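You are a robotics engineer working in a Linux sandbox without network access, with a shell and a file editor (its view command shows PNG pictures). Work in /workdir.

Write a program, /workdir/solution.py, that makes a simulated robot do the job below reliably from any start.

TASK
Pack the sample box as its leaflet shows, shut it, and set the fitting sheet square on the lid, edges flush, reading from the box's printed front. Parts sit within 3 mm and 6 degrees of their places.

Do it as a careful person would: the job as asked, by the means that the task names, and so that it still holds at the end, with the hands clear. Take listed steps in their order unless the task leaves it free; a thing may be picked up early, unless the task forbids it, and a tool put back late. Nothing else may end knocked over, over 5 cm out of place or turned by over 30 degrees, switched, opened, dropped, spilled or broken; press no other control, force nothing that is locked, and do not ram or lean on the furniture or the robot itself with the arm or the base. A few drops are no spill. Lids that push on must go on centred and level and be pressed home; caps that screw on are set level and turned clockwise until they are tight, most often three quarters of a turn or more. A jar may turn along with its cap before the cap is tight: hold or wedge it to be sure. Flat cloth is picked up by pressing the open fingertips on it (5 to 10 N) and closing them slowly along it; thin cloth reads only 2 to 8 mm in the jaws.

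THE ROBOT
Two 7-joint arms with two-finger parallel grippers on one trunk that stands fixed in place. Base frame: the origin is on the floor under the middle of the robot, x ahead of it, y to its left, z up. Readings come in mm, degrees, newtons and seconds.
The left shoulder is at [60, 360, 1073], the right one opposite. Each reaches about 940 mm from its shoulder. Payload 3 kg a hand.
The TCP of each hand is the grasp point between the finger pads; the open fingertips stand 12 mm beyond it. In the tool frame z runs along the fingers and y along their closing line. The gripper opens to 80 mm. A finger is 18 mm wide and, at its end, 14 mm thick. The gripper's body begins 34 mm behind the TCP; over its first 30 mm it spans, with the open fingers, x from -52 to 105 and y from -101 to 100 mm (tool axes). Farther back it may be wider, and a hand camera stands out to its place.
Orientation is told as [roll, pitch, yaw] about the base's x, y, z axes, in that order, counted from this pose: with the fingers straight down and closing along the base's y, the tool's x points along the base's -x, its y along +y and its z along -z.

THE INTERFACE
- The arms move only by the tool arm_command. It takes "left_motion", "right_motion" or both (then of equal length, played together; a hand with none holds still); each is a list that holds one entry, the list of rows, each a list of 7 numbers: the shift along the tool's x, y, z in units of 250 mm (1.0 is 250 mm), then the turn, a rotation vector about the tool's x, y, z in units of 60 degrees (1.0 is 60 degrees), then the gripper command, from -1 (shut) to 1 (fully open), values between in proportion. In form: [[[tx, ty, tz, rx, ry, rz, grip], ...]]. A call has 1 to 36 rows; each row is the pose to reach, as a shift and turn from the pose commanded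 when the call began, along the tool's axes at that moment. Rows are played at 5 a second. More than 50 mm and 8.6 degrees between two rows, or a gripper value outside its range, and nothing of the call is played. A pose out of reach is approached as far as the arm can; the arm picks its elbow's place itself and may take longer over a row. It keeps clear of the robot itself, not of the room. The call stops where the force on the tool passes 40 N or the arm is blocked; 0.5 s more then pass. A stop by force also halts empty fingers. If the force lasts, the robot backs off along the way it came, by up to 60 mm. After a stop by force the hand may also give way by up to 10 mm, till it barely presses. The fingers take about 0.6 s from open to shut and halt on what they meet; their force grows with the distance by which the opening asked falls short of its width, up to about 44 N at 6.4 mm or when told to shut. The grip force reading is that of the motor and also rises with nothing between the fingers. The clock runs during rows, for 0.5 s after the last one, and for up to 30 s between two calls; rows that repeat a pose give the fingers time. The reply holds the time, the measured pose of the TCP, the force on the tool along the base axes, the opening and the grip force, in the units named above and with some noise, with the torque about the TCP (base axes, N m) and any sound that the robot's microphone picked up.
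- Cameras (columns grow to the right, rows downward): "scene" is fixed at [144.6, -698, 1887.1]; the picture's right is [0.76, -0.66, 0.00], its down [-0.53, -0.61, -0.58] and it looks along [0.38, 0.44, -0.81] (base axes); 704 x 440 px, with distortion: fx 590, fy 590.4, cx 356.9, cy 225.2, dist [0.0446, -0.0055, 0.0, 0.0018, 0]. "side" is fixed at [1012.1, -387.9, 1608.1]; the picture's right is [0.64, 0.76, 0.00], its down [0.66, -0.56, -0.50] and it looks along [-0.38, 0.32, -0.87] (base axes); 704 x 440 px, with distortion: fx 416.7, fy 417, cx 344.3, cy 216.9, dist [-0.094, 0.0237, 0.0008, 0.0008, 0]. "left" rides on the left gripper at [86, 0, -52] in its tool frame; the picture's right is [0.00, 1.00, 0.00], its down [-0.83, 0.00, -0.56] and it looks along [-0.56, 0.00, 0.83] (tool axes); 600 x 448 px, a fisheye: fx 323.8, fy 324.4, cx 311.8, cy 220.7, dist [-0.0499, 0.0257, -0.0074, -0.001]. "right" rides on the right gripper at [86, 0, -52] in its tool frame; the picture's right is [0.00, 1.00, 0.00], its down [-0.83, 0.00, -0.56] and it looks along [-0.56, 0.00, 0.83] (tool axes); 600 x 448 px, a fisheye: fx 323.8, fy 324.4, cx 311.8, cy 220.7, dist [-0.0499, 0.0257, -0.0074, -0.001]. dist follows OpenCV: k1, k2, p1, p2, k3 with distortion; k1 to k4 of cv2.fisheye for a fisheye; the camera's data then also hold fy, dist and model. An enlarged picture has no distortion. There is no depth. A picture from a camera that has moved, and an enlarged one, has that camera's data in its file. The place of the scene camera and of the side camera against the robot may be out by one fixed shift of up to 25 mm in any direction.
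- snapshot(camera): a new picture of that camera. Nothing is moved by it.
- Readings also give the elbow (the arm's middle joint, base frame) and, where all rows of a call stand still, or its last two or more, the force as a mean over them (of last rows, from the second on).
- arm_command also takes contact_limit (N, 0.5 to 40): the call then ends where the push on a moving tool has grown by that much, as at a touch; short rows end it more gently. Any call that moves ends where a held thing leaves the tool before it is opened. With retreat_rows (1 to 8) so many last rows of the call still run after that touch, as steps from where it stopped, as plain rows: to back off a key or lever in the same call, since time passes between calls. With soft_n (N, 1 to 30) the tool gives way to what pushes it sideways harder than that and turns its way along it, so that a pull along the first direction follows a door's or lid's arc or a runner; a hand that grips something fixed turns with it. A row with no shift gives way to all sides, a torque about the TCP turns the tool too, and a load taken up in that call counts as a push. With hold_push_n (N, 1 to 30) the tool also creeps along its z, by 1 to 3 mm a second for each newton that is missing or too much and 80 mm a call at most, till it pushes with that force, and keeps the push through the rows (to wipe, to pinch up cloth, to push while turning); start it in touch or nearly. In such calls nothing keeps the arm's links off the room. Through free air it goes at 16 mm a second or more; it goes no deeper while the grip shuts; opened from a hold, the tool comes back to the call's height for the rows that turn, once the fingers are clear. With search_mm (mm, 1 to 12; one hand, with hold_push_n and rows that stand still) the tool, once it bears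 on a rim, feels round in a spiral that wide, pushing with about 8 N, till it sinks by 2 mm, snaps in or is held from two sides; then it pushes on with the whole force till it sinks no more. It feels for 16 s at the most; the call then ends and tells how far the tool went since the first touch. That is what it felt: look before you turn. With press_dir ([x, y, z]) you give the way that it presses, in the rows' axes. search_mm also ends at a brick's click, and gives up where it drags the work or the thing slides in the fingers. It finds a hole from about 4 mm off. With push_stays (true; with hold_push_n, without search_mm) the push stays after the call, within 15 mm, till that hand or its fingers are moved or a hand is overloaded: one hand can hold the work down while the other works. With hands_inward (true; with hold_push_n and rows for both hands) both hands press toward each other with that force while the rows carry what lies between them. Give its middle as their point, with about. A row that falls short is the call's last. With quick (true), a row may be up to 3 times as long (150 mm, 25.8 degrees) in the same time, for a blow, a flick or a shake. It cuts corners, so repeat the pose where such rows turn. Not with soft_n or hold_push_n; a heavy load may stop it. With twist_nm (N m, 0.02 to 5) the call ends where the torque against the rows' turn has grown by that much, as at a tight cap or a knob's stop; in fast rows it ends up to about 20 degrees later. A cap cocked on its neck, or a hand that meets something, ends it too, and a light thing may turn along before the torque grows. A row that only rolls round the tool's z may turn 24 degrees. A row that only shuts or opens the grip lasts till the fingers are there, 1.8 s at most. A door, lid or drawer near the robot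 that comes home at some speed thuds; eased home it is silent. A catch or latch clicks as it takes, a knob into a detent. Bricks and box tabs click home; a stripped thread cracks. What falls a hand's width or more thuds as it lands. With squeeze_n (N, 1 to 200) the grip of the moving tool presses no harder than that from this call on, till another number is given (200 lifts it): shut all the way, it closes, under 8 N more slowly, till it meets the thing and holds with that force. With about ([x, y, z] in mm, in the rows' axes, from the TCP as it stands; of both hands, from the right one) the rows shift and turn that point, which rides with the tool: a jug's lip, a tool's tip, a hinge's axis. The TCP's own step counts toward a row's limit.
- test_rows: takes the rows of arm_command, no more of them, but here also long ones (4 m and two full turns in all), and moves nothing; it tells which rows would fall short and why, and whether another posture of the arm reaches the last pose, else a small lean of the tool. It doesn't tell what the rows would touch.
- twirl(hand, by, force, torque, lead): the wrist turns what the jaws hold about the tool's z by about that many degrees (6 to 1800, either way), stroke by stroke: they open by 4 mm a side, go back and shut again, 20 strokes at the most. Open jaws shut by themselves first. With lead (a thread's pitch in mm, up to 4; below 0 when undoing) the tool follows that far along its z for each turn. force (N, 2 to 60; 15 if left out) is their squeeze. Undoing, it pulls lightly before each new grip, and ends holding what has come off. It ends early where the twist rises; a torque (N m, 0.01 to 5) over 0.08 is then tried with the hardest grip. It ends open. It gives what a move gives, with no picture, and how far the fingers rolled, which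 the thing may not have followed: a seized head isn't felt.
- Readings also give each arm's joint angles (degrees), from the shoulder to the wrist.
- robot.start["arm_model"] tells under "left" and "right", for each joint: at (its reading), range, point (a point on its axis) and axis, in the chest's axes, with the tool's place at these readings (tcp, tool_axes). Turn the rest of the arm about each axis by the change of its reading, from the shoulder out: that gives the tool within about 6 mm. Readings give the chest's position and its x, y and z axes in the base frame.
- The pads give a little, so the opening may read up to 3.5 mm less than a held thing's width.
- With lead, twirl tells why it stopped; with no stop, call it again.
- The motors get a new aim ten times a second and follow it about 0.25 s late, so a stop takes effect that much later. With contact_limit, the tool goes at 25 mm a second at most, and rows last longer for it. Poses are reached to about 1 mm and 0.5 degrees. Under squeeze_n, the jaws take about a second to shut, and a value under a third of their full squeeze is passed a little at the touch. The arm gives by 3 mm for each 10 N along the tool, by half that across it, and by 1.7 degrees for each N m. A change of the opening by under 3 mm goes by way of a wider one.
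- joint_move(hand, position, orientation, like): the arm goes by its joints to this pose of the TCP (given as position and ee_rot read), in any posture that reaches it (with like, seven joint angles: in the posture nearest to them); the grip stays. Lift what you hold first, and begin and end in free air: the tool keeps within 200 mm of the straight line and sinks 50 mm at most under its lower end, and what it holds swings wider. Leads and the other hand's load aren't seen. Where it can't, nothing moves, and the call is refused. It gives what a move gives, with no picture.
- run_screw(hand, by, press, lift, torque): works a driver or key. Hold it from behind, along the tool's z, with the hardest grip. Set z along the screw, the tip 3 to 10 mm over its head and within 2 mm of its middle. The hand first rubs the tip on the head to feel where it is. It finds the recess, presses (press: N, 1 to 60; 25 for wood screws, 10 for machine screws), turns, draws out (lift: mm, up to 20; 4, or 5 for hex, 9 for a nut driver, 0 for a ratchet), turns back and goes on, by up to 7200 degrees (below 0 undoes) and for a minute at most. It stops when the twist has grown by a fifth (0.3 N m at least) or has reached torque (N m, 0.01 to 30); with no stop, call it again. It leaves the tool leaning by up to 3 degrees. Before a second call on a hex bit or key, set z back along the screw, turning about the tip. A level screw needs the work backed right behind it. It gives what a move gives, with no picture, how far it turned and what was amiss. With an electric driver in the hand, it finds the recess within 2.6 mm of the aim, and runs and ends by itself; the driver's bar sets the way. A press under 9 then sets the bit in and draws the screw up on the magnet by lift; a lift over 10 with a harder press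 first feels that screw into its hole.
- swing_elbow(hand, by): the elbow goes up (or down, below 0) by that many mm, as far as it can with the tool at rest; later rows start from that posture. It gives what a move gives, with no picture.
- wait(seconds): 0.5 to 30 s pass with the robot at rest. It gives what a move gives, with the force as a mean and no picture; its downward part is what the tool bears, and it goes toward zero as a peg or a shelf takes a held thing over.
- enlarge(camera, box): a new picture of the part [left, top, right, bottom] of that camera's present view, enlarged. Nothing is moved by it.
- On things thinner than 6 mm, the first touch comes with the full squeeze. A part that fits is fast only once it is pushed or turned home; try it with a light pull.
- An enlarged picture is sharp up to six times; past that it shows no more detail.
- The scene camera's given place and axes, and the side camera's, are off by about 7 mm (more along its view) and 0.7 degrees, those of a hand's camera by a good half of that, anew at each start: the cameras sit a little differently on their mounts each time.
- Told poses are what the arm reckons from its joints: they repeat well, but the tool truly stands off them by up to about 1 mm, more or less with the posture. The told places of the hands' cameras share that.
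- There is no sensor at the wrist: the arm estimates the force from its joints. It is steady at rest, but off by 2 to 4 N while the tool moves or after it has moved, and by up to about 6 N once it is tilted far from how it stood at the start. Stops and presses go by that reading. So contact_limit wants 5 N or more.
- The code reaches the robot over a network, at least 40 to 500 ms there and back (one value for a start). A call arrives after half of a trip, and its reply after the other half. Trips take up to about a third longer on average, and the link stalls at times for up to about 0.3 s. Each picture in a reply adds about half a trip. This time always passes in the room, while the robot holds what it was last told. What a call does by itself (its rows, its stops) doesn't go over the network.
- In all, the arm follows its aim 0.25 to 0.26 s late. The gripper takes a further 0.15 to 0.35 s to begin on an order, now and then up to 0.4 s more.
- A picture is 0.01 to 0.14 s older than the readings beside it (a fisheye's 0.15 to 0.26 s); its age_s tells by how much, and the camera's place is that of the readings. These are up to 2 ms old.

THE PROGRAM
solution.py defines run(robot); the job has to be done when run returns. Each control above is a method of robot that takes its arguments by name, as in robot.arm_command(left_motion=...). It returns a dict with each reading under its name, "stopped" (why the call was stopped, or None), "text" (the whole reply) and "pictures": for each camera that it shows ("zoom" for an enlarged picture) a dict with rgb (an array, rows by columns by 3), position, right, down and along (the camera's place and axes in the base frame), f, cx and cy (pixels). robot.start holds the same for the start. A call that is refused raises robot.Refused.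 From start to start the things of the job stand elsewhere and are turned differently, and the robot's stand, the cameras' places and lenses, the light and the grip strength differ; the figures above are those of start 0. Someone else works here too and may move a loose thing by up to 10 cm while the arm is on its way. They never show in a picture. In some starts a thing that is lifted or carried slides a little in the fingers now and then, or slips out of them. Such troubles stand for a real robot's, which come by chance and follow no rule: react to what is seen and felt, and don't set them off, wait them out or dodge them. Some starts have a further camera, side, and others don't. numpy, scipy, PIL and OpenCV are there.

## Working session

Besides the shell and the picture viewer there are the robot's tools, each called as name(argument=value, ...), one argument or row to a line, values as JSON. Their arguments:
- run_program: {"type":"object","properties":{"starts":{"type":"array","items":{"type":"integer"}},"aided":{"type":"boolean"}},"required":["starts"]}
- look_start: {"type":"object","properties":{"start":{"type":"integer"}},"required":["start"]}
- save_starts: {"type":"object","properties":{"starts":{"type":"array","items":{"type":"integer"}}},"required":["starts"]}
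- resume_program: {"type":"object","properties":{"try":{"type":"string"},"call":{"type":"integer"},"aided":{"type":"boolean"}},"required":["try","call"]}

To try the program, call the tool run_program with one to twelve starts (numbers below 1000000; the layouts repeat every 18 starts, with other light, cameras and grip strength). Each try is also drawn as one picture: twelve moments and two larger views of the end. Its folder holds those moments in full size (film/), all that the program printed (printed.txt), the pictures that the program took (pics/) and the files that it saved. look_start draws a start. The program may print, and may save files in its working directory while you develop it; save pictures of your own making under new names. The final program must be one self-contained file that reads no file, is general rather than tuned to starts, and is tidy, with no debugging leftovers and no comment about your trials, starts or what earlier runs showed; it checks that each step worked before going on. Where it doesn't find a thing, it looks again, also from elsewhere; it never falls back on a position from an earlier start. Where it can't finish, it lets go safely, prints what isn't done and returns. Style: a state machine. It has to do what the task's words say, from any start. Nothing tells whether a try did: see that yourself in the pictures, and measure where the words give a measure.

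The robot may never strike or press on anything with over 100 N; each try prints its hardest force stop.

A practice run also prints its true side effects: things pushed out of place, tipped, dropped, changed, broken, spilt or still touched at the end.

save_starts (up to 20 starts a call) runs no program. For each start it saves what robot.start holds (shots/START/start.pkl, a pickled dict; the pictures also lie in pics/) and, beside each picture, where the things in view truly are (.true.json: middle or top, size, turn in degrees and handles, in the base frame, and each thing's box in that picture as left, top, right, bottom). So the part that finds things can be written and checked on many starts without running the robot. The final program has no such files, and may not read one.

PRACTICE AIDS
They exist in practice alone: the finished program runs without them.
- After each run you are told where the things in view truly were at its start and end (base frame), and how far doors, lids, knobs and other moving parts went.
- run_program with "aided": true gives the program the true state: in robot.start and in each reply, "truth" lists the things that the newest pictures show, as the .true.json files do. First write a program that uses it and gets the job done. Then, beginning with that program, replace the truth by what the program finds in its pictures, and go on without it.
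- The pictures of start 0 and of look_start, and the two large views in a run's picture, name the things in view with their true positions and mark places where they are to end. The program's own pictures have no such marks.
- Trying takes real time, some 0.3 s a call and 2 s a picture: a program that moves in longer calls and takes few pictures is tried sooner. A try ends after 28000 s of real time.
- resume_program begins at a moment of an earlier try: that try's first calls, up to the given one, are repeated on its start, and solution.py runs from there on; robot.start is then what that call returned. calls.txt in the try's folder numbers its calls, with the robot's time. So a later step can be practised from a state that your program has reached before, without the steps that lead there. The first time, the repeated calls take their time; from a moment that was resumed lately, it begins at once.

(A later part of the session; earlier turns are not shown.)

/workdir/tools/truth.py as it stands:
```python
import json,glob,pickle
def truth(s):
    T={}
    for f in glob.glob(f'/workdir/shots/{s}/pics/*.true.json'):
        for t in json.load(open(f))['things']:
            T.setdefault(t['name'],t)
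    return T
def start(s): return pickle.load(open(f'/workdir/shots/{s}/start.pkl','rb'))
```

View /tmp/m0.png

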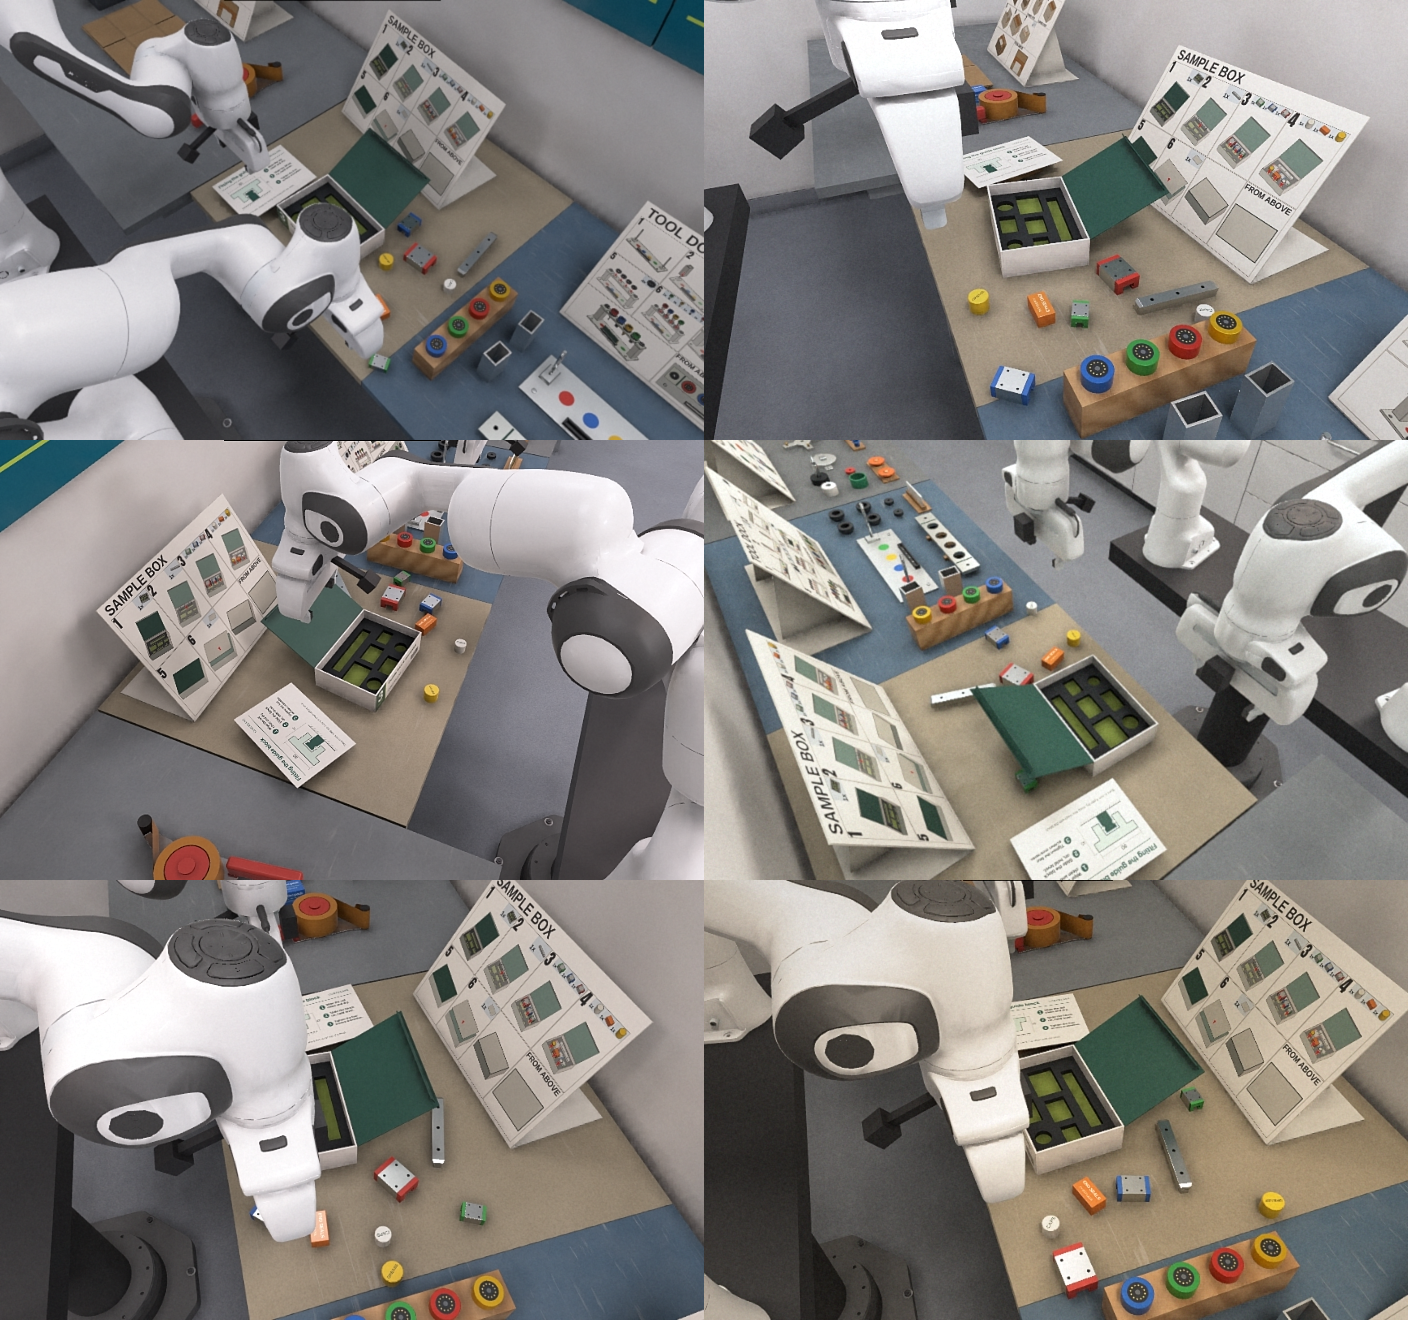

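View /tmp/m1.png

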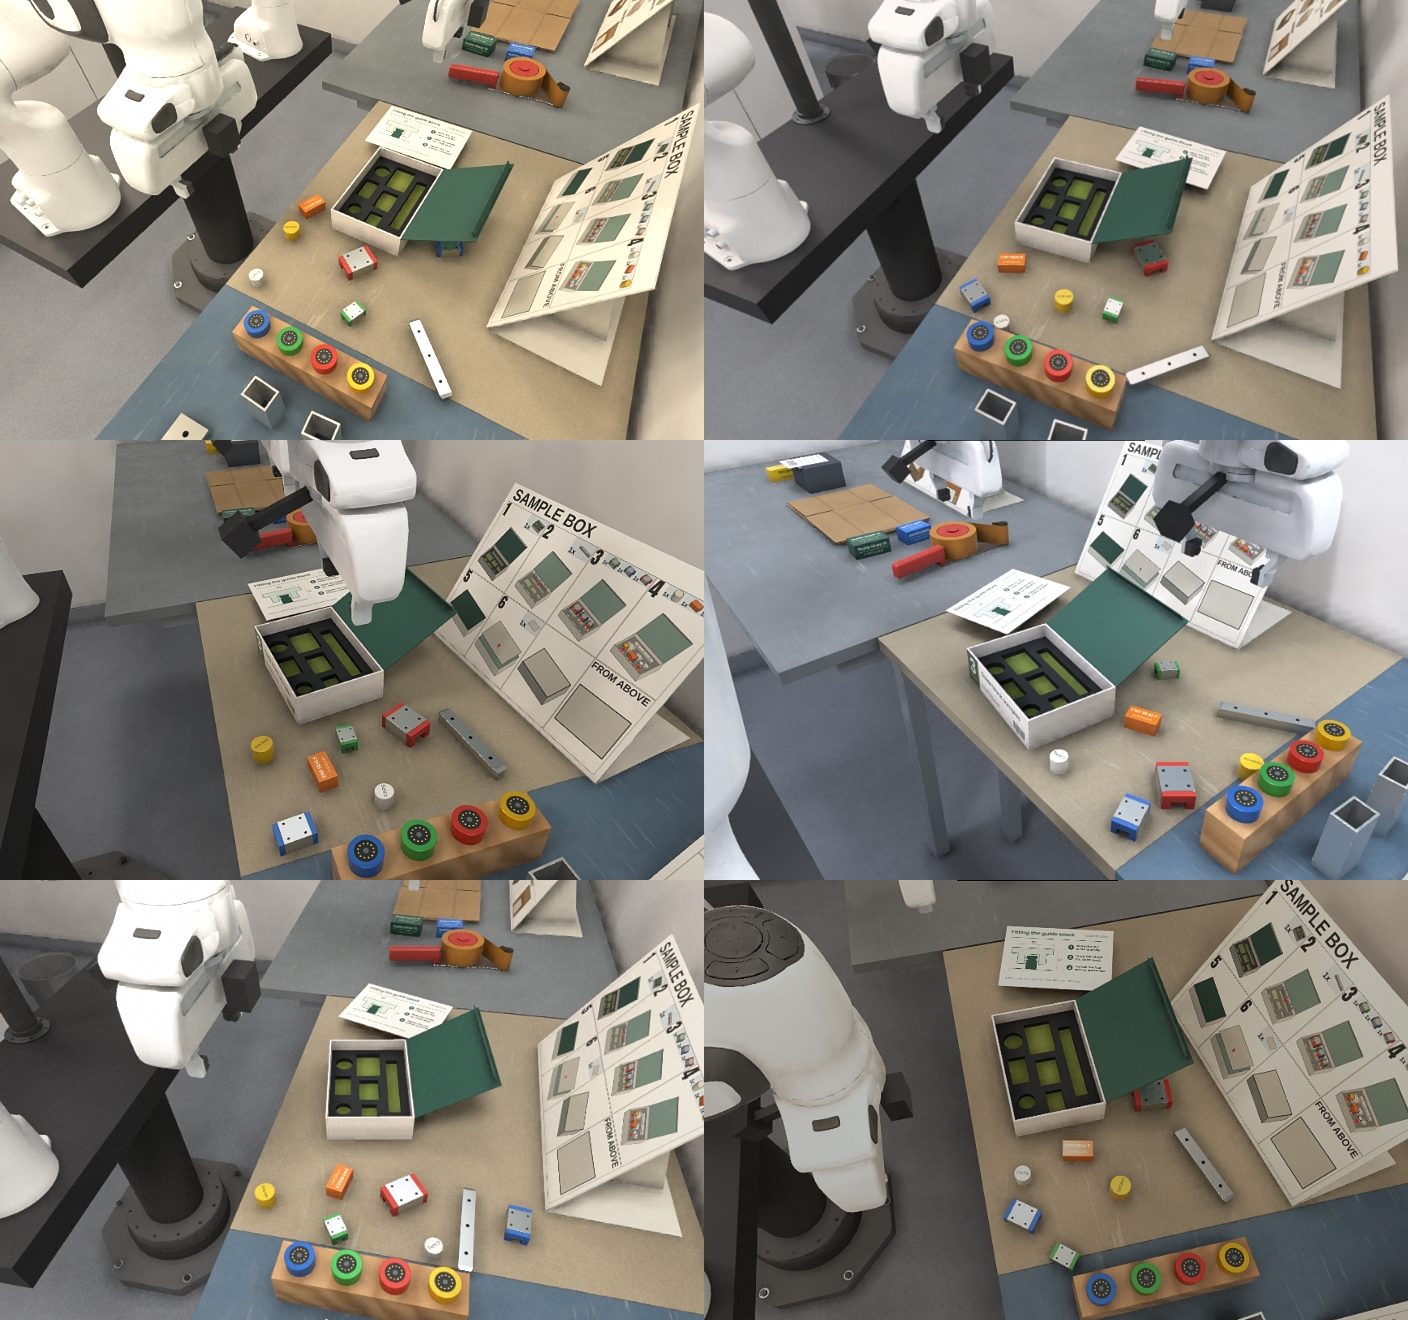

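View /tmp/m2.png

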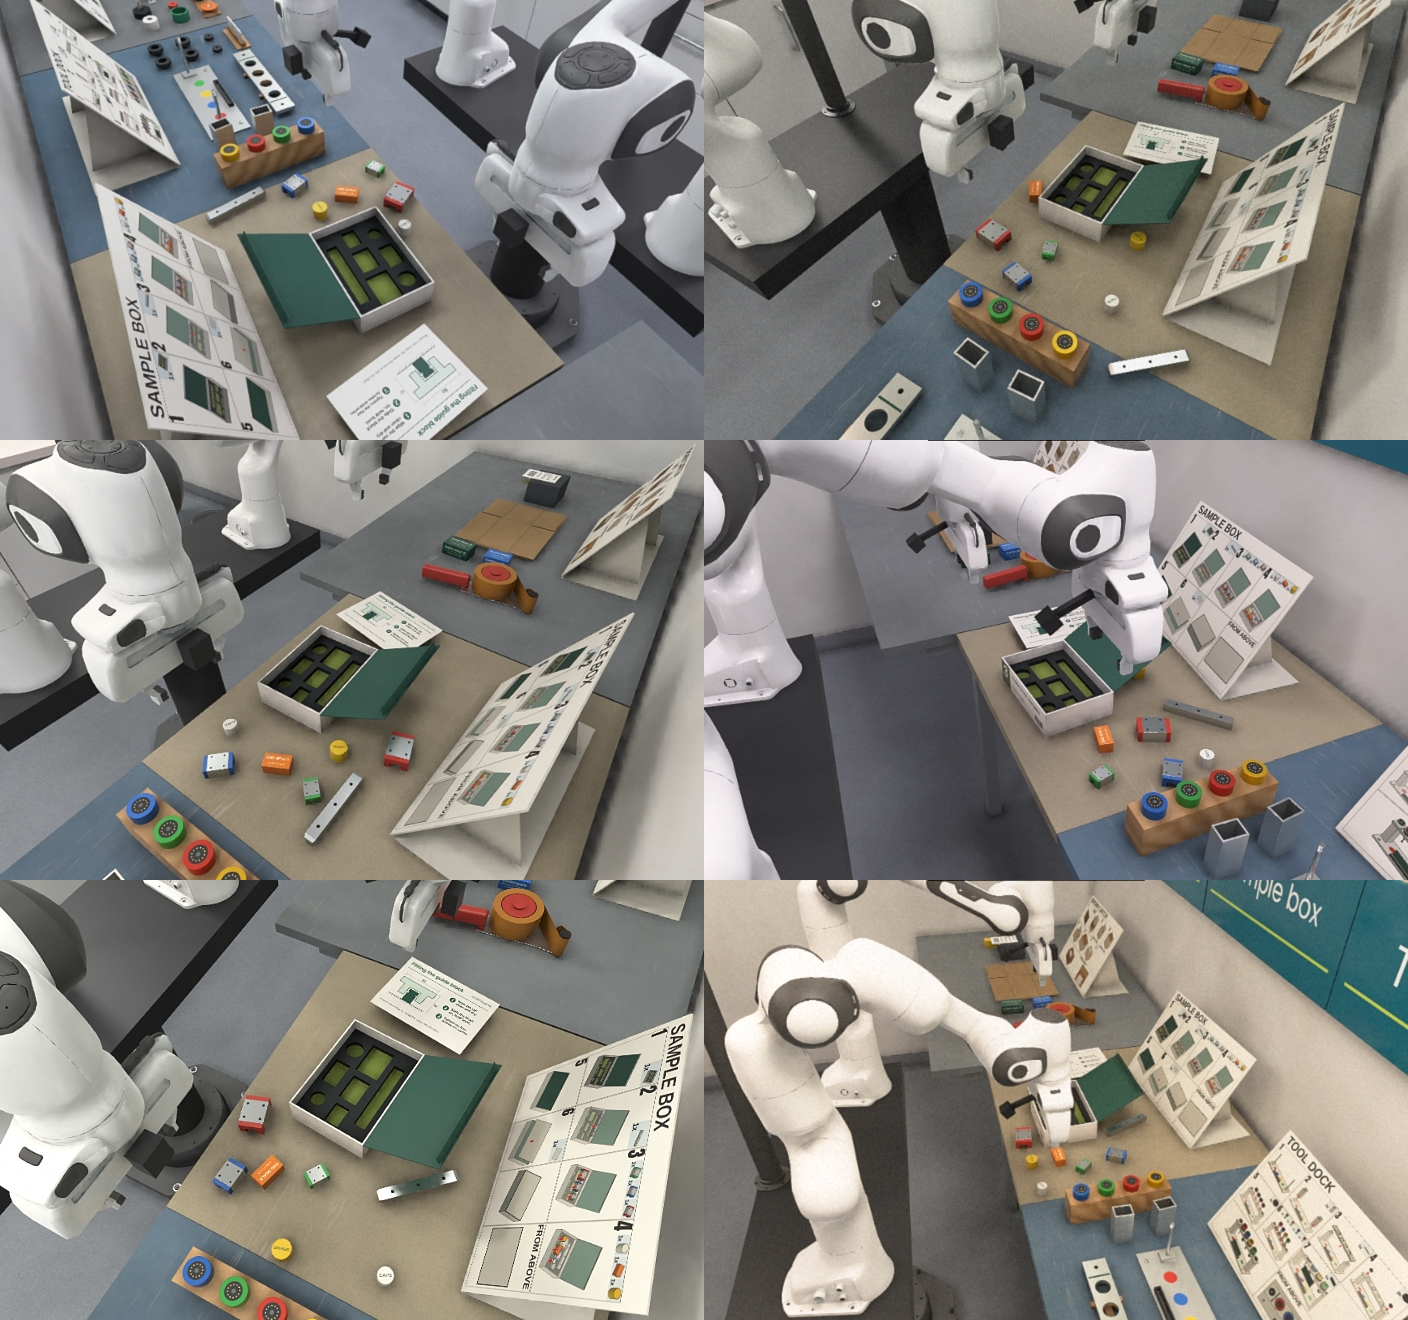

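```bash
cd /workdir; python3 -c "
import sys; sys.path.insert(0,'tools')
from truth import *
import numpy as np
N=['sample rail','large show block','medium show block','small show block','yellow grease pot','white cap pot','orange seal pack','fitting sheet','sheet rest']
for s in range(18):
    T=truth(s); d=start(s)
    b=T['white sample box']; a=np.radians(b['yaw']+90); R=np.array([[np.cos(a),np.sin(a)],[-np.sin(a),np.cos(a)]])
    print(s,'box',b['centre'][:2],b['yaw'],'cams',len(d['pictures']),'toolblock',T['tool block']['centre'][:2], 'lid',T['sample box lid']['now'])
    o='   '
    for n in N:
        if n in T:
            p=R@(np.array(T[n]['centre'][:2])-b['centre'][:2])
            o+='%s(%d,%d,%d) '%(n.split()[0][:3]+n.split()[-1][:1],p[0],p[1],T[n]['yaw'])
        else: o+=n+'?? '
    print(o)
"
```

```text
0 box [624.0, -48.0] -92.0 cams 4 toolblock [665.0, -438.0] lid 150.0
   samr(218,-269,9) larb(106,-196,-82) medb(152,-109,-173) smab(-127,-328,119) yelp(40,-155,-100) whip(107,-291,-163) orap(-47,-232,-103) fits(-49,200,1) sher(-49,200,-83) 
1 box [684.0, 89.0] -100.0 cams 4 toolblock [715.0, -288.0] lid 150.0
   samr(187,-225,175) larb(111,-154,97) medb(-91,-327,-39) smab(28,-224,61) yelp(-120,-168,30) whip(209,-273,149) orap(-29,-203,-91) fits(-18,243,11) sher(-18,243,-73) 
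2 box [643.0, -8.0] -98.0 cams 4 toolblock [665.0, -388.0] lid 150.0
   samr(184,-183,-48) larb(57,-222,-90) medb(-34,-248,75) smab(72,-298,-111) yelp(-159,8,130) whip(-156,-153,-177) orap(-55,-177,-110) fits(29,253,-26) sheet rest?? 
3 box [579.0, -33.0] -92.0 cams 4 toolblock [665.0, -438.0] lid 150.0
   samr(199,-191,-19) larb(82,-171,-68) medb(59,-305,100) smab(186,49,89) yelp(-89,-203,-100) whip(-59,-346,55) orap(-15,-177,-161) fits(163,213,-3) sher(163,213,-87) 
4 box [585.0, -50.0] -93.0 cams 4 toolblock [665.0, -438.0] lid 150.0
   samr(231,-78,-111) larb(131,-157,-62) medb(-84,-171,134) smab(237,-242,-28) yelp(83,-309,39) whip(85,-249,-178) orap(-10,-213,-98) fits(63,216,5) sher(63,216,-79) 
5 box [594.0, -115.0] -87.0 cams 4 toolblock [665.0, -488.0] lid 150.0
   samr(143,-156,-101) larb(-85,-283,91) medb(51,-192,-19) smab(238,-59,-90) yelp(229,-298,160) whip(-92,-209,43) orap(-17,-180,-74) fits(34,221,-5) sher(34,221,-89) 
6 box [621.0, -54.0] -91.0 cams 4 toolblock [665.0, -438.0] lid 150.0
   samr(213,-273,-44) larb(18,-164,55) medb(156,-42,-148) smab(63,-262,-113) yelp(-134,-163,28) whip(-129,-287,72) orap(-135,-86,-115) fits(-24,207,1) sher(-24,207,-83) 
7 box [576.0, -79.0] -88.0 cams 4 toolblock [665.0, -438.0] lid 150.0
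   samr(256,-271,-137) larb(179,-63,132) medb(-87,-256,147) smab(147,-199,-91) yelp(63,-214,23) whip(-16,-295,40) orap(-57,-166,21) fits(158,232,-6) sher(158,232,-90) 
8 box [621.0, -32.0] -83.0 cams 4 toolblock [665.0, -438.0] lid 150.0
   samr(142,-261,100) larb(72,-190,-67) medb(-148,-296,4) smab(-21,-174,87) yelp(-143,-145,-152) whip(-20,-295,80) orap(-79,-218,96) fits(65,217,5) sher(65,217,-79) 
9 box [566.0, 49.0] -98.0 cams 4 toolblock [665.0, -338.0] lid 150.0
   samr(263,-240,123) larb(55,-277,-129) medb(-27,-289,-157) smab(215,-65,-33) yelp(163,-307,114) whip(-57,-160,99) orap(98,-150,-64) fits(79,254,17) sher(79,254,-67) 
10 box [596.0, -53.0] -79.0 cams 4 toolblock [665.0, -438.0] lid 150.0
   samr(141,-291,-91) larb(51,-232,-142) medb(219,-284,-96) smab(-55,-290,125) yelp(-166,-235,-56) whip(87,-326,-140) orap(-51,-206,-101) fits(65,234,-17) sher(65,234,-101) Traceback (most recent call last):
  File "<string>", line 9, in <module>
    print(s,'box',b['centre'][:2],b['yaw'],'cams',len(d['pictures']),'toolblock',T['tool block']['centre'][:2], 'lid',T['sample box lid']['now'])
                                                                                 ~^^^^^^^^^^^^^^
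KeyError: 'tool block'
```

```bash
cd /workdir; python3 -c "
import sys; sys.path.insert(0,'tools')
from truth import *
import numpy as np
N=['sample rail','large show block','medium show block','small show block','yellow grease pot','white cap pot','orange seal pack','fitting sheet','sheet rest']
for s in range(11,18):
    T=truth(s); d=start(s)
    b=T['white sample box']; a=np.radians(b['yaw']+90); R=np.array([[np.cos(a),np.sin(a)],[-np.sin(a),np.cos(a)]])
    print(s,'box',b['centre'][:2],b['yaw'],'cams',len(d['pictures']),'toolblock',T.get('tool block',{}).get('centre'), 'lid',T['sample box lid']['now'])
    o='   '
    for n in N:
        if n in T:
            p=R@(np.array(T[n]['centre'][:2])-b['centre'][:2])
            o+='%s(%d,%d,%d) '%(n.split()[0][:3]+n.split()[-1][:1],p[0],p[1],T[n]['yaw'])
        else: o+=n+'?? '
    print(o)
names=set()
for s in range(18): names|=set(truth(s))
print(names)
"
cat > solution.py <<'E'
import numpy as np, cv2
from scipy.spatial.transform import Rotation as Rot
R0=np.diag([-1.,1,-1])
def pose(r,h): return np.array(r[h+'_position'],float), Rot.from_euler('xyz',r[h+'_ee_rot'],degrees=True).as_matrix()@R0
def move(robot,r,h,p,R,grip=1,**kw):
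    p0,Ra=pose(r,h)
    d=Ra.T@(np.array(p)-p0); w=Rot.from_matrix(Ra.T@R).as_rotvec(degrees=True)
    n=int(max(np.linalg.norm(d)/40,np.linalg.norm(w)/8))+1
    rows=[[*(d*k/n/250),*(w*k/n/60),grip] for k in range(1,n+1)]
    rows+= [rows[-1]]
    return robot.arm_command(**{h+'_motion':[[[float(x) for x in q] for q in rows]]},**kw)
def E(r,p,y): return Rot.from_euler('xyz',[r,p,y],degrees=True).as_matrix()@R0
def run(robot):
    r=robot.start
    r=move(robot,r,'left',[500,300,1050],E(0,0,0)); print(r['text'], list(r['pictures']))
    r=move(robot,r,'right',[700,-50,1050],E(0,-20,0)); print(r['text'], list(r['pictures']))
    s=robot.snapshot(camera='right'); print(s['text'],s.keys())
    for box in ([150,120,450,344],[150,120,300,232],[300,120,450,232],[150,220,300,332],[300,220,450,332]):
        z=robot.enlarge(camera='right',box=box); print(z['text'],{k:(v if k!='rgb' else v.shape) for k,v in z['pictures']['zoom'].items()})
    r=move(robot,r,'right',[620,-48,950],E(0,34,0)); print(r['text'], list(r['pictures']))
    s=robot.snapshot(camera='right')
    z=robot.enlarge(camera='right',box=[150,100,450,324])
E
```

```text
11 box [680.0, -100.0] -90.0 cams 4 toolblock None lid 150.0
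   samr(207,-226,106) larb(164,-88,173) medb(-91,-247,142) smab(-43,-321,-40) yelp(67,-236,-125) whip(-78,-182,-22) orap(17,-160,-13) fits(70,228,-17) sher(70,228,-101) Traceback (most recent call last):
  File "<string>", line 9, in <module>
    print(s,'box',b['centre'][:2],b['yaw'],'cams',len(d['pictures']),'toolblock',T.get('tool block',{}).get('centre'), 'lid',T['sample box lid']['now'])
                                                                                                                             ~^^^^^^^^^^^^^^^^^^
KeyError: 'sample box lid'
```

run_program(
  starts=[0],
  aided=true,
)

```text
start 0: the program ran to its end; ended at 11 s after 11 calls; force stops 0; side effects: none; picture: runs/002_start0/film.png
truly, at the start (base frame, mm): white sample box middle [624.0, -48.0, 759.0], turned -92.0 degrees; sample rail middle [833.0, -325.0, 740.0], turned 9.0 degrees; large show block middle [724.0, -248.0, 743.0], turned -82.0 degrees; medium show block middle [773.0, -163.0, 741.0], turned -173.0 degrees; small show block middle [485.0, -372.0, 740.0], turned 119.0 degrees; yellow grease pot middle [659.0, -205.0, 744.0], turned -100.0 degrees; white cap pot middle [721.0, -343.0, 743.0], turned -163.0 degrees; orange seal pack middle [568.0, -279.0, 742.0], turned -103.0 degrees; fitting sheet middle [582.0, 154.0, 765.0], turned 1.0 degrees; blue camera head middle [572.0, -438.0, 779.0], turned -90.0 degrees; sheet rest middle [582.0, 154.0, 747.0], turned -83.0 degrees; green magnet head middle [634.0, -438.0, 781.0], turned -90.0 degrees; sample box lid middle [770.0, -53.0, 827.0], turned to 150.0 degrees (shut 0.0, open 150.0); tool block middle [665.0, -438.0, 763.0], turned -90.0 degrees; red probe head middle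 [696.0, -438.0, 775.0], turned -90.0 degrees; dock post middle [645.0, -528.0, 775.0], turned -94.0 degrees
truly, at the end (base frame, mm): white sample box middle [624.0, -48.0, 759.0], turned -92.0 degrees; sample rail middle [833.0, -325.0, 740.0], turned 9.0 degrees; large show block middle [724.0, -248.0, 743.0], turned -82.0 degrees; medium show block middle [773.0, -163.0, 741.0], turned -173.0 degrees; small show block middle [485.0, -372.0, 740.0], turned 119.0 degrees; yellow grease pot middle [659.0, -205.0, 744.0], turned -100.0 degrees; white cap pot middle [721.0, -343.0, 743.0], turned -163.0 degrees; orange seal pack middle [568.0, -279.0, 742.0], turned -103.0 degrees; fitting sheet middle [582.0, 154.0, 765.0], turned 1.0 degrees; sample box lid middle [770.0, -53.0, 827.0], turned to 150.0 degrees (shut 0.0, open 150.0); sample box leaflet middle [979.0, 26.0, 863.0], turned -96.0 degrees; green magnet head middle [634.0, -438.0, 781.0], turned -90.0 degrees; blue camera head middle [572.0, -438.0, 779.0], turned -90.0 degrees; red tape gun middle [709.0, 495.0, 759.0], turned 10.0 degrees; red probe head middle [696.0, -438.0, 775.0], turned -90.0 degrees; tool block middle [665.0, -438.0, 763.0], turned -90.0 degrees
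truly, parts that move: sample box lid turns from 0 (shut) to 150 (open) degrees: 150 at the start, 150 to 150 on the way, 150 at the end
80.0, -270.0]
chest position: [-0.1, 0.0, 1073.1]
chest axes: [[1.0, 0.0001, 0.0], [-0.0001, 1.0, 0.0], [0.0, 0.0, 1.0]] []
taken dict_keys(['stopped', 'text', 'taken', 'truth', 'pictures'])
1.72 times; it has an f, cx and cy of its own {'position': array([ 601.4,  -50. , 1068.1]), 'right': array([ 0.0022,  1.    , -0.001 ]), 'down': array([ 5.856e-01, -5.000e-04,  8.107e-01]), 'along': array([ 0.8106, -0.0024, -0.5856]), 'f': 555.9, 'cx': 328.1, 'cy': 274.8, 'age_s': 0.258, 'rgb': (600, 600, 3)}
3.42 times; it has an f, cx and cy of its own {'position': array([ 601.4,  -50. , 1068.1]), 'right': array([ 0.0021,  1.    , -0.001 ]), 'down': array([ 5.856e-01, -4.000e-04,  8.106e-01]), 'along': array([ 0.8106, -0.0024, -0.5856]), 'f': 1109.0, 'cx': 640.4, 'cy': 477.4, 'age_s': 0.239, 'rgb': (600, 600, 3)}
3.59 times; it has an f, cx and cy of its own {'position': array([ 601.4,  -50. , 1068.1]), 'right': array([ 0.0022,  1.    , -0.001 ]), 'down': array([ 5.856e-01, -4.000e-04,  8.106e-01]), 'along': array([ 0.8106, -0.0024, -0.5856]), 'f': 1161.8, 'cx': 43.9, 'cy': 480.2, 'age_s': 0.249, 'rgb': (600, 600, 3)}
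3.39 times; it has an f, cx and cy of its own {'position': array([ 601.4,  -50. , 1068.1]), 'right': array([ 0.0022,  1.    , -0.001 ]), 'down': array([ 5.856e-01, -4.000e-04,  8.106e-01]), 'along': array([ 0.8106, -0.0024, -0.5856]), 'f': 1098.1, 'cx': 640.1, 'cy': 81.2, 'age_s': 0.233, 'rgb': (600, 600, 3)}
3.56 times; it has an f, cx and cy of its own {'position': array([ 601.4,  -50. , 1068.1]), 'right': array([ 0.0022,  1.    , -0.001 ]), 'down': array([ 5.856e-01, -4.000e-04,  8.106e-01]), 'along': array([ 0.8106, -0.0024, -0.5856]), 'f': 1151.8, 'cx': 43.6, 'cy': 77.5, 'age_s': 0.244, 'rgb': (600, 600, 3)}
time_s: 9.9
left_position: [500.1, 299.9, 1050.1]
left_ee_rot: [0.0, 0.0, 0.0]
left_contact_force: [1.1, 0.2, 1.6]
left_moment: [-0.09, 0.13, 0.03]
left_gripper_width: 80.0
left_gripper_force: 0.1
left_joint angles: [13.9, -16.5, -5.9, 139.7, -2.0, 56.7, 9.4]
left_elbow: [51.9, 371.2, 1398.9]
right_position: [620.1, -48.6, 950.5]
right_ee_rot: [0.0, 33.8, 0.1]
right_contact_force: [0.6, -0.7, -0.4]
right_moment: [0.32, -0.12, 0.23]
right_gripper_width: 80.0
right_gripper_force: 0.1
right_joint angles: [9.8, 47.1, 23.0, 67.7, -0.3, 97.6, 30.3]
right_elbow: [334.1, -280.2, 1232.0]
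right joints allow a turn about the tool's z of: [100.0, -260.0]
chest position: [-0.0, 0.0, 1073.1]
chest axes: [[1.0, 0.0, 0.0], [0.0, 1.0, 0.0], [0.0, 0.0, 1.0]] []
```

```bash
cd /workdir; ls -R runs/002_start0; cat runs/002_start0/calls.txt; head -40 runs/002_start0/printed.txt
```

```text
runs/002_start0:
calls.txt
film
film.png
pics
printed.txt
solution.py

runs/002_start0/film:
00_0s.png
01_0s.png
02_6s.png
03_6s.png
04_6s.png
05_6s.png
06_11s.png
07_11s.png
08_11s.png
09_11s.png
10_11s.png
11_11s.png

runs/002_start0/pics:
000_left.json
000_left.png
000_right.json
000_right.png
000_scene.json
000_scene.png
000_side.json
000_side.png
004_right.json
004_right.png
005_zoom.json
005_zoom.png
006_zoom.json
006_zoom.png
007_zoom.json
007_zoom.png
008_zoom.json
008_zoom.png
009_zoom.json
009_zoom.png
011_right.json
011_right.png
012_zoom.json
012_zoom.png
1 2.2 s arm_command
2 5.6 s arm_command
3 5.8 s snapshot
4 6.1 s enlarge
5 6.5 s enlarge
6 6.8 s enlarge
7 7.2 s enlarge
8 7.5 s enlarge
9 9.9 s arm_command
10 10.3 s snapshot
11 10.6 s enlarge
time_s: 2.2
left_position: [499.8, 300.4, 1050.1]
left_ee_rot: [0.0, 0.0, 0.0]
left_contact_force: [0.3, -0.5, 0.2]
left_moment: [0.02, 0.03, -0.04]
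left_gripper_width: 80.0
left_gripper_force: 0.0
left_joint angles: [13.9, -16.5, -6.0, 139.8, -2.0, 56.7, 9.3]
left_elbow: [51.0, 371.0, 1399.0]
right_position: [398.6, -340.5, 991.7]
right_ee_rot: [0.0, 0.0, 0.1]
right_contact_force: [0.2, 0.1, 0.0]
right_moment: [0.07, 0.14, 0.1]
right_gripper_width: 80.0
right_gripper_force: 0.1
right_joint angles: [-0.8, -31.4, 4.4, 161.9, 3.0, 49.5, 0.9]
right_elbow: [-33.9, -352.1, 1386.0]
left joints allow a turn about the tool's z of: [260.0, -110.0]
chest position: [-0.1, 0.0, 1073.1]
chest axes: [[1.0, 0.0001, 0.0], [-0.0001, 1.0, 0.0], [0.0, 0.0, 1.0]] []
time_s: 5.6
left_position: [500.0, 300.2, 1050.1]
left_ee_rot: [0.0, 0.0, 0.1]
left_contact_force: [-0.1, -0.1, 0.9]
left_moment: [-0.04, -0.03, 0.01]
left_gripper_width: 80.0
left_gripper_force: 0.0
left_joint angles: [13.9, -16.5, -5.9, 139.7, -2.0, 56.7, 9.4]
left_elbow: [51.0, 371.0, 1399.0]
right_position: [700.2, -50.3, 1049.6]
right_ee_rot: [0.0, -19.9, -0.1]
right_contact_force: [-0.1, -0.8, -2.1]
right_moment: [0.12, -0.02, 0.19]
right_gripper_width: 80.0
right_gripper_force: 0.0
right_joint angles: [11.4, 22.1, 18.0, 98.1, -22.5, 44.9, 41.1]
right_elbow: [242.8, -297.0, 1335.9]
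right joints allow a turn about the tool's z of: [80.0, -270.0]
chest position: [-0.1, 0.0, 1073.1]
chest axes: [[1.0, 0.0001, 0.0], [-0.0001, 1.0, 0.0], [0.0, 0.0, 1.0]] []
```

```bash
cd /workdir; python3 -c "
import cv2,numpy as np
p='runs/002_start0/pics/'
a=[cv2.rotate(cv2.imread(p+n),cv2.ROTATE_180) for n in ['009_zoom.png','008_zoom.png','007_zoom.png','006_zoom.png']]
cv2.imwrite('/tmp/a.png',np.vstack([np.hstack(a[:2]),np.hstack(a[2:])]))
a=cv2.imread(p+'004_right.png');b=cv2.imread(p+'011_right.png');c=cv2.imread(p+'012_zoom.png');d=cv2.imread(p+'005_zoom.png')
cv2.imwrite('/tmp/b.png',np.vstack([np.hstack([a,b]),np.hstack([d,c])]))
"
```

```text
(no output)
```

View /tmp/b.png

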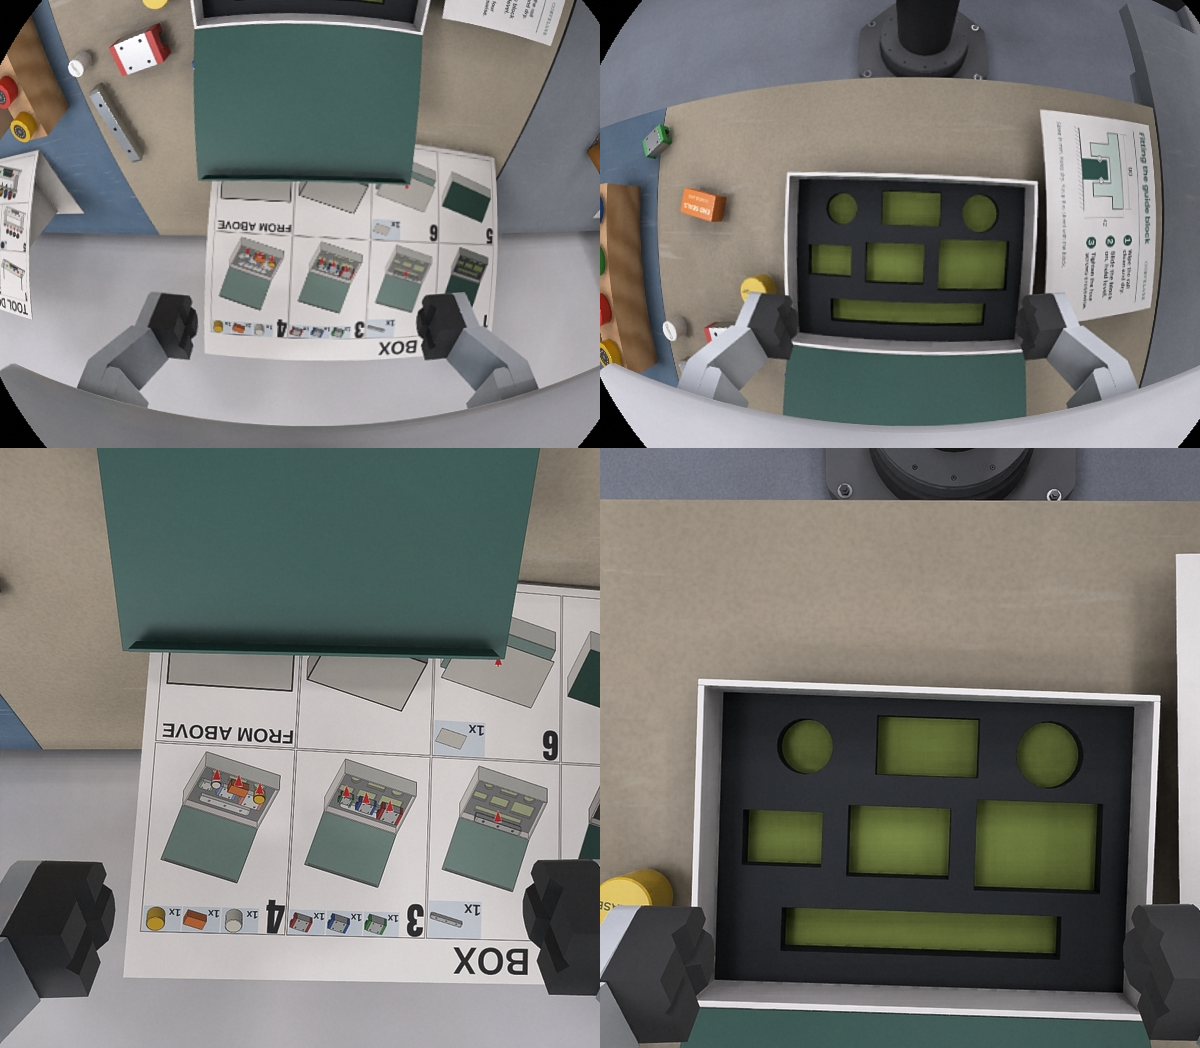

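View /tmp/a.png

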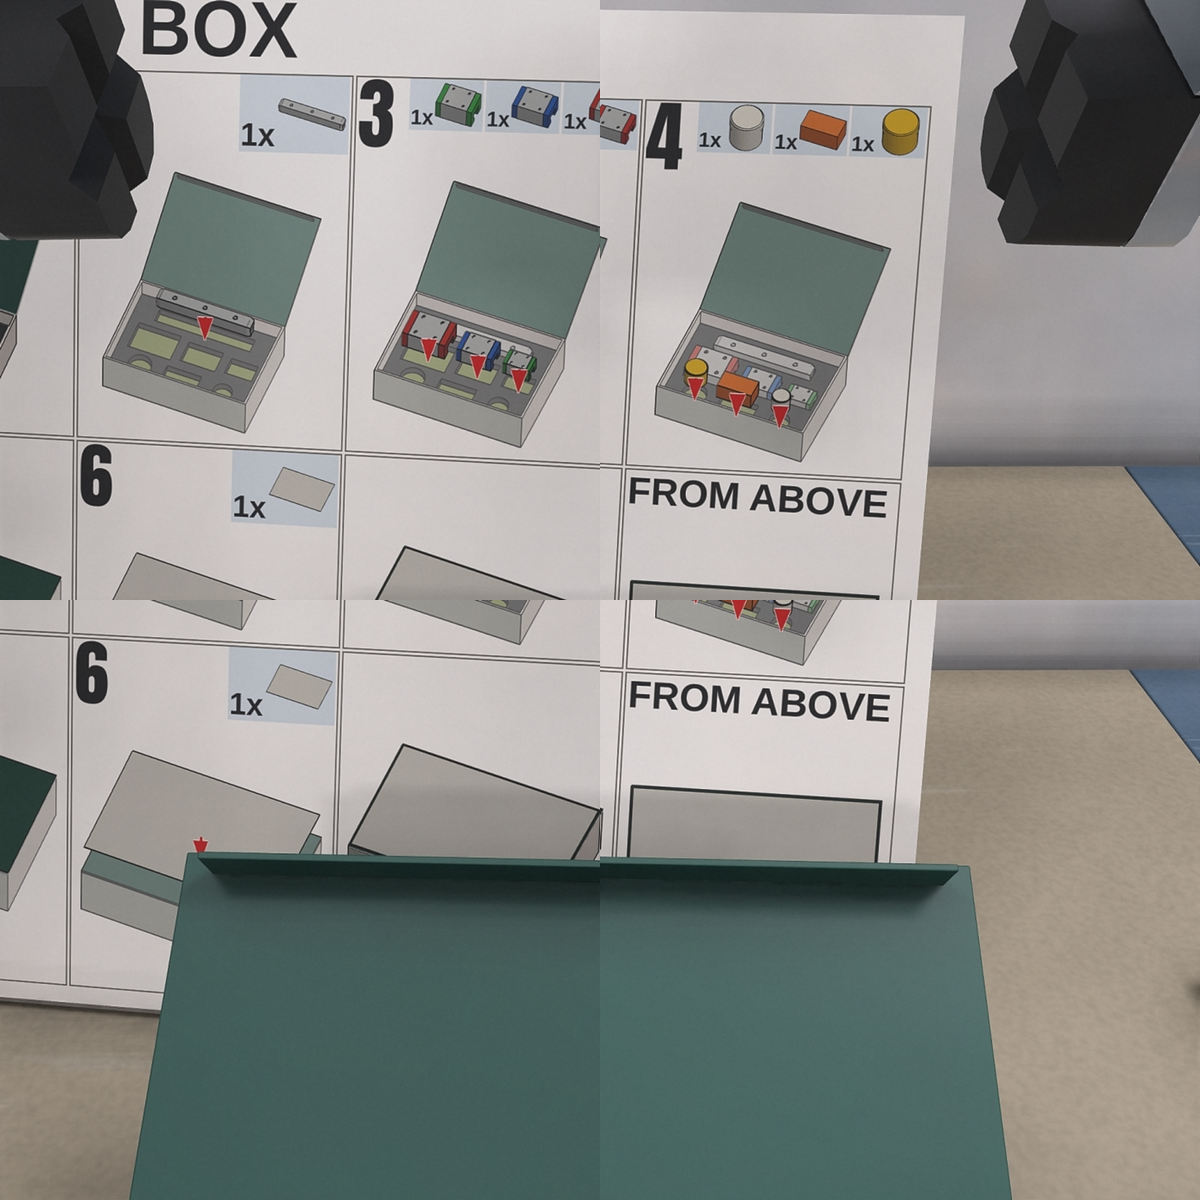

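View /workdir/runs/002_start0/film.png

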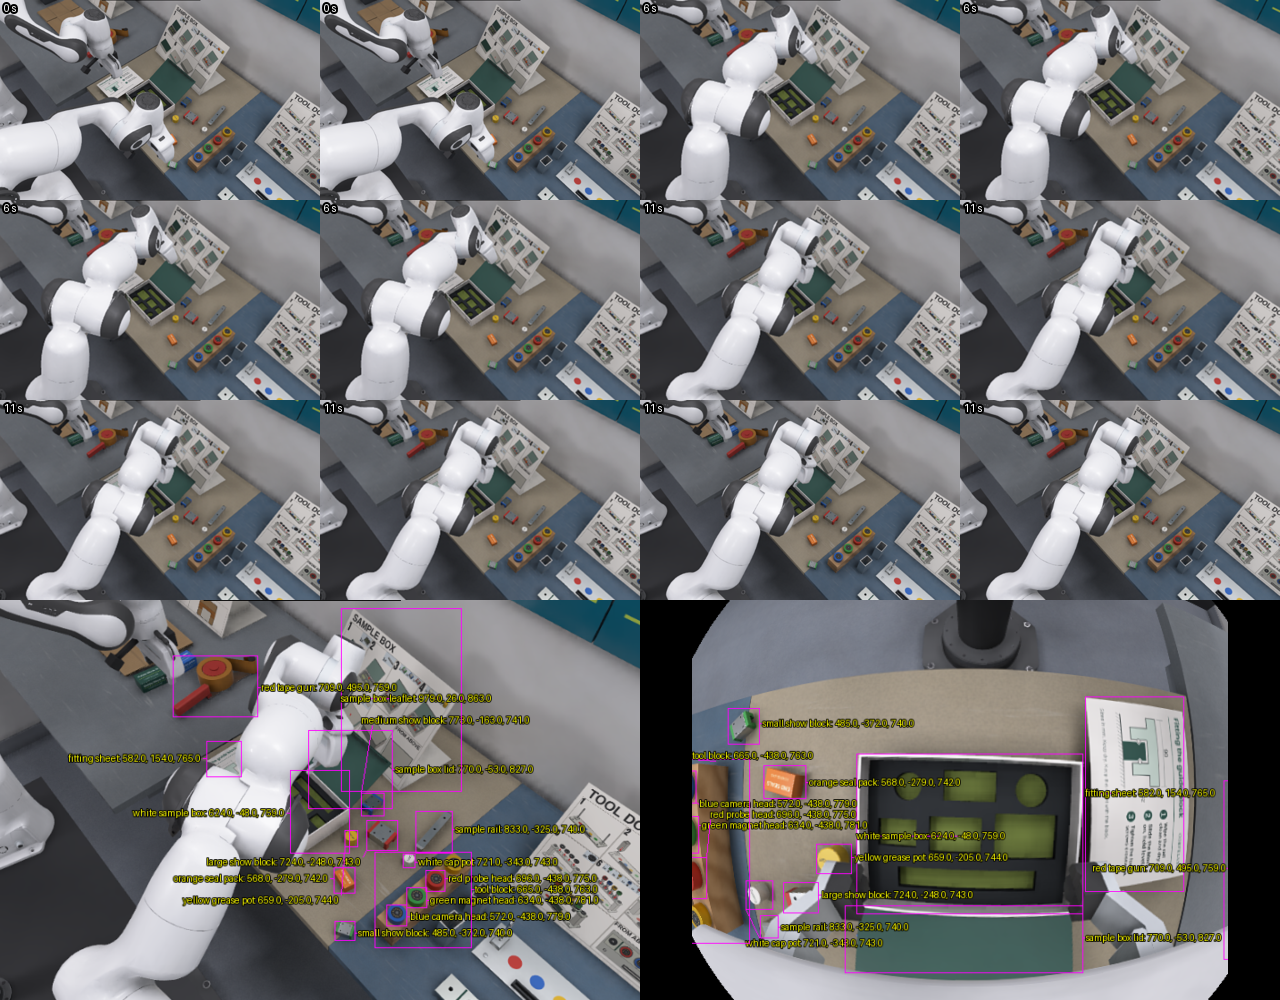

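```bash
cd /workdir; cat > tools/cam.py <<'E'
import numpy as np, cv2, json
def loadpic(path):
    c=json.load(open(path+'.json')); c['rgb']=cv2.imread(path+'.png')[:,:,::-1].copy(); return c
def project(c,P):
    P=np.asarray(P,float); R=np.array([c['right'],c['down'],c['along']],float)
    q=(P-np.array(c['position']))@R.T
    x=q[...,0]/q[...,2]; y=q[...,1]/q[...,2]
    m=c.get('model')
    if m=='fisheye':
        rr=np.hypot(q[...,0],q[...,1]); th=np.arctan2(rr,q[...,2]); k=c['dist']
        td=th*(1+k[0]*th**2+k[1]*th**4+k[2]*th**6+k[3]*th**8)
        x=q[...,0]/np.maximum(rr,1e-9)*td; y=q[...,1]/np.maximum(rr,1e-9)*td
    elif m=='radial':
        k1,k2,p1,p2,k3=c['dist']; r2=x*x+y*y; s=1+k1*r2+k2*r2**2+k3*r2**3
        x,y=x*s+2*p1*x*y+p2*(r2+2*x*x),y*s+p1*(r2+2*y*y)+2*p2*x*y
    return np.stack([c['f']*x+c['cx'],c.get('fy',c['f'])*y+c['cy']],-1)
def ortho(c,ctr,yaw,z,hx,hy,res=1):
    # image up = +x(local), image left = +y(local)
    u=np.arange(hx,-hx,-res); v=np.arange(hy,-hy,-res)
    U,V=np.meshgrid(u,v,indexing='ij'); a=np.radians(yaw)
    P=np.stack([ctr[0]+U*np.cos(a)-V*np.sin(a),ctr[1]+U*np.sin(a)+V*np.cos(a),np.full_like(U,z,float)],-1)
    p=project(c,P).astype(np.float32)
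    return cv2.remap(c['rgb'],p[...,0],p[...,1],cv2.INTER_CUBIC)
E
python3 -c "
import sys; sys.path.insert(0,'tools')
from truth import *; from cam import *
N=['sample rail','large show block','medium show block','small show block','yellow grease pot','white cap pot','orange seal pack','fitting sheet','sheet rest']
ims=[]
for s in range(18):
    T=truth(s); d=start(s)
    b=T.get('white sample box')
    if b is None: print(s,'nobox',list(T)); continue
    a=np.radians(b['yaw']+90); R=np.array([[np.cos(a),np.sin(a)],[-np.sin(a),np.cos(a)]])
    if s>11:
        print(s,'box',b['centre'][:2],b['yaw'],'toolblock',T.get('tool block',{}).get('centre'))
        o='   '
        for n in N:
            if n in T:
                p=R@(np.array(T[n]['centre'][:2])-b['centre'][:2])
                o+='%s(%d,%d,%d) '%(n.split()[0][:3]+n.split()[-1][:1],p[0],p[1],T[n]['yaw'])
            else: o+=n+'?? '
        print(o)
    c=d['pictures']['left']
    ctr=np.array(b['centre'][:2])+R.T@[30,110]
    im=ortho(c,ctr,b['yaw']+90,760,140,230,1.4)
    cv2.putText(im,str(s),(5,20),0,.7,(255,0,0),2)
    ims.append(im)
while len(ims)<20: ims.append(ims[0]*0)
cv2.imwrite('/tmp/a.png',np.vstack([np.hstack(ims[i*4:i*4+4]) for i in range(5)])[:,:,::-1])
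"
```

```text
12 box [631.0, 101.0] -91.0 toolblock [665.0, -288.0, 763.0]
   samr(165,-294,8) larb(-154,-140,-151) medb(30,-286,20) smab(-155,-246,117) yelp(15,-186,-89) whip(-117,-59,7) orap(-58,-203,142) fits(71,248,8) sher(71,248,-76) 
13 box [607.0, 49.0] -90.0 toolblock [665.0, -338.0, 763.0]
   samr(274,-314,42) larb(-123,-213,172) medb(-19,-277,165) smab(1,-187,-72) yelp(148,-74,-23) whip(168,-241,-119) orap(-119,-53,-60) fits(98,239,10) sher(98,239,-74) 
14 box [584.0, -34.0] -88.0 toolblock [665.0, -438.0, 763.0]
   samr(190,-220,-90) larb(225,-65,-71) medb(-29,-267,44) smab(139,-218,-43) yelp(134,-128,-150) whip(-68,-196,65) orap(57,-210,27) fits(33,224,-14) sher(33,224,-98) 
15 box [619.0, 59.0] -85.0 toolblock [715.0, -338.0, 763.0]
   samr(220,-197,132) larb(113,-195,-24) medb(77,-305,56) smab(-38,-253,15) yelp(194,-21,-7) whip(152,-306,-112) orap(13,-173,77) fits(114,203,-2) sheet rest?? 
16 box [628.0, 15.0] -96.0 toolblock [665.0, -388.0, 763.0]
   samr(183,-103,42) larb(-131,-142,-72) medb(-94,-258,86) smab(29,-178,56) yelp(55,-311,-163) whip(213,-258,27) orap(-44,-218,-105) fits(27,239,-11) sher(27,239,-95) 
17 box [611.0, 85.0] -88.0 toolblock [665.0, -288.0, 763.0]
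   samr(173,-85,20) larb(-127,-66,82) medb(99,-202,-32) smab(2,-221,39) yelp(-127,-172,-91) whip(-123,-275,-63) orap(-52,-169,-89) fits(112,226,4) sheet rest?? 
```

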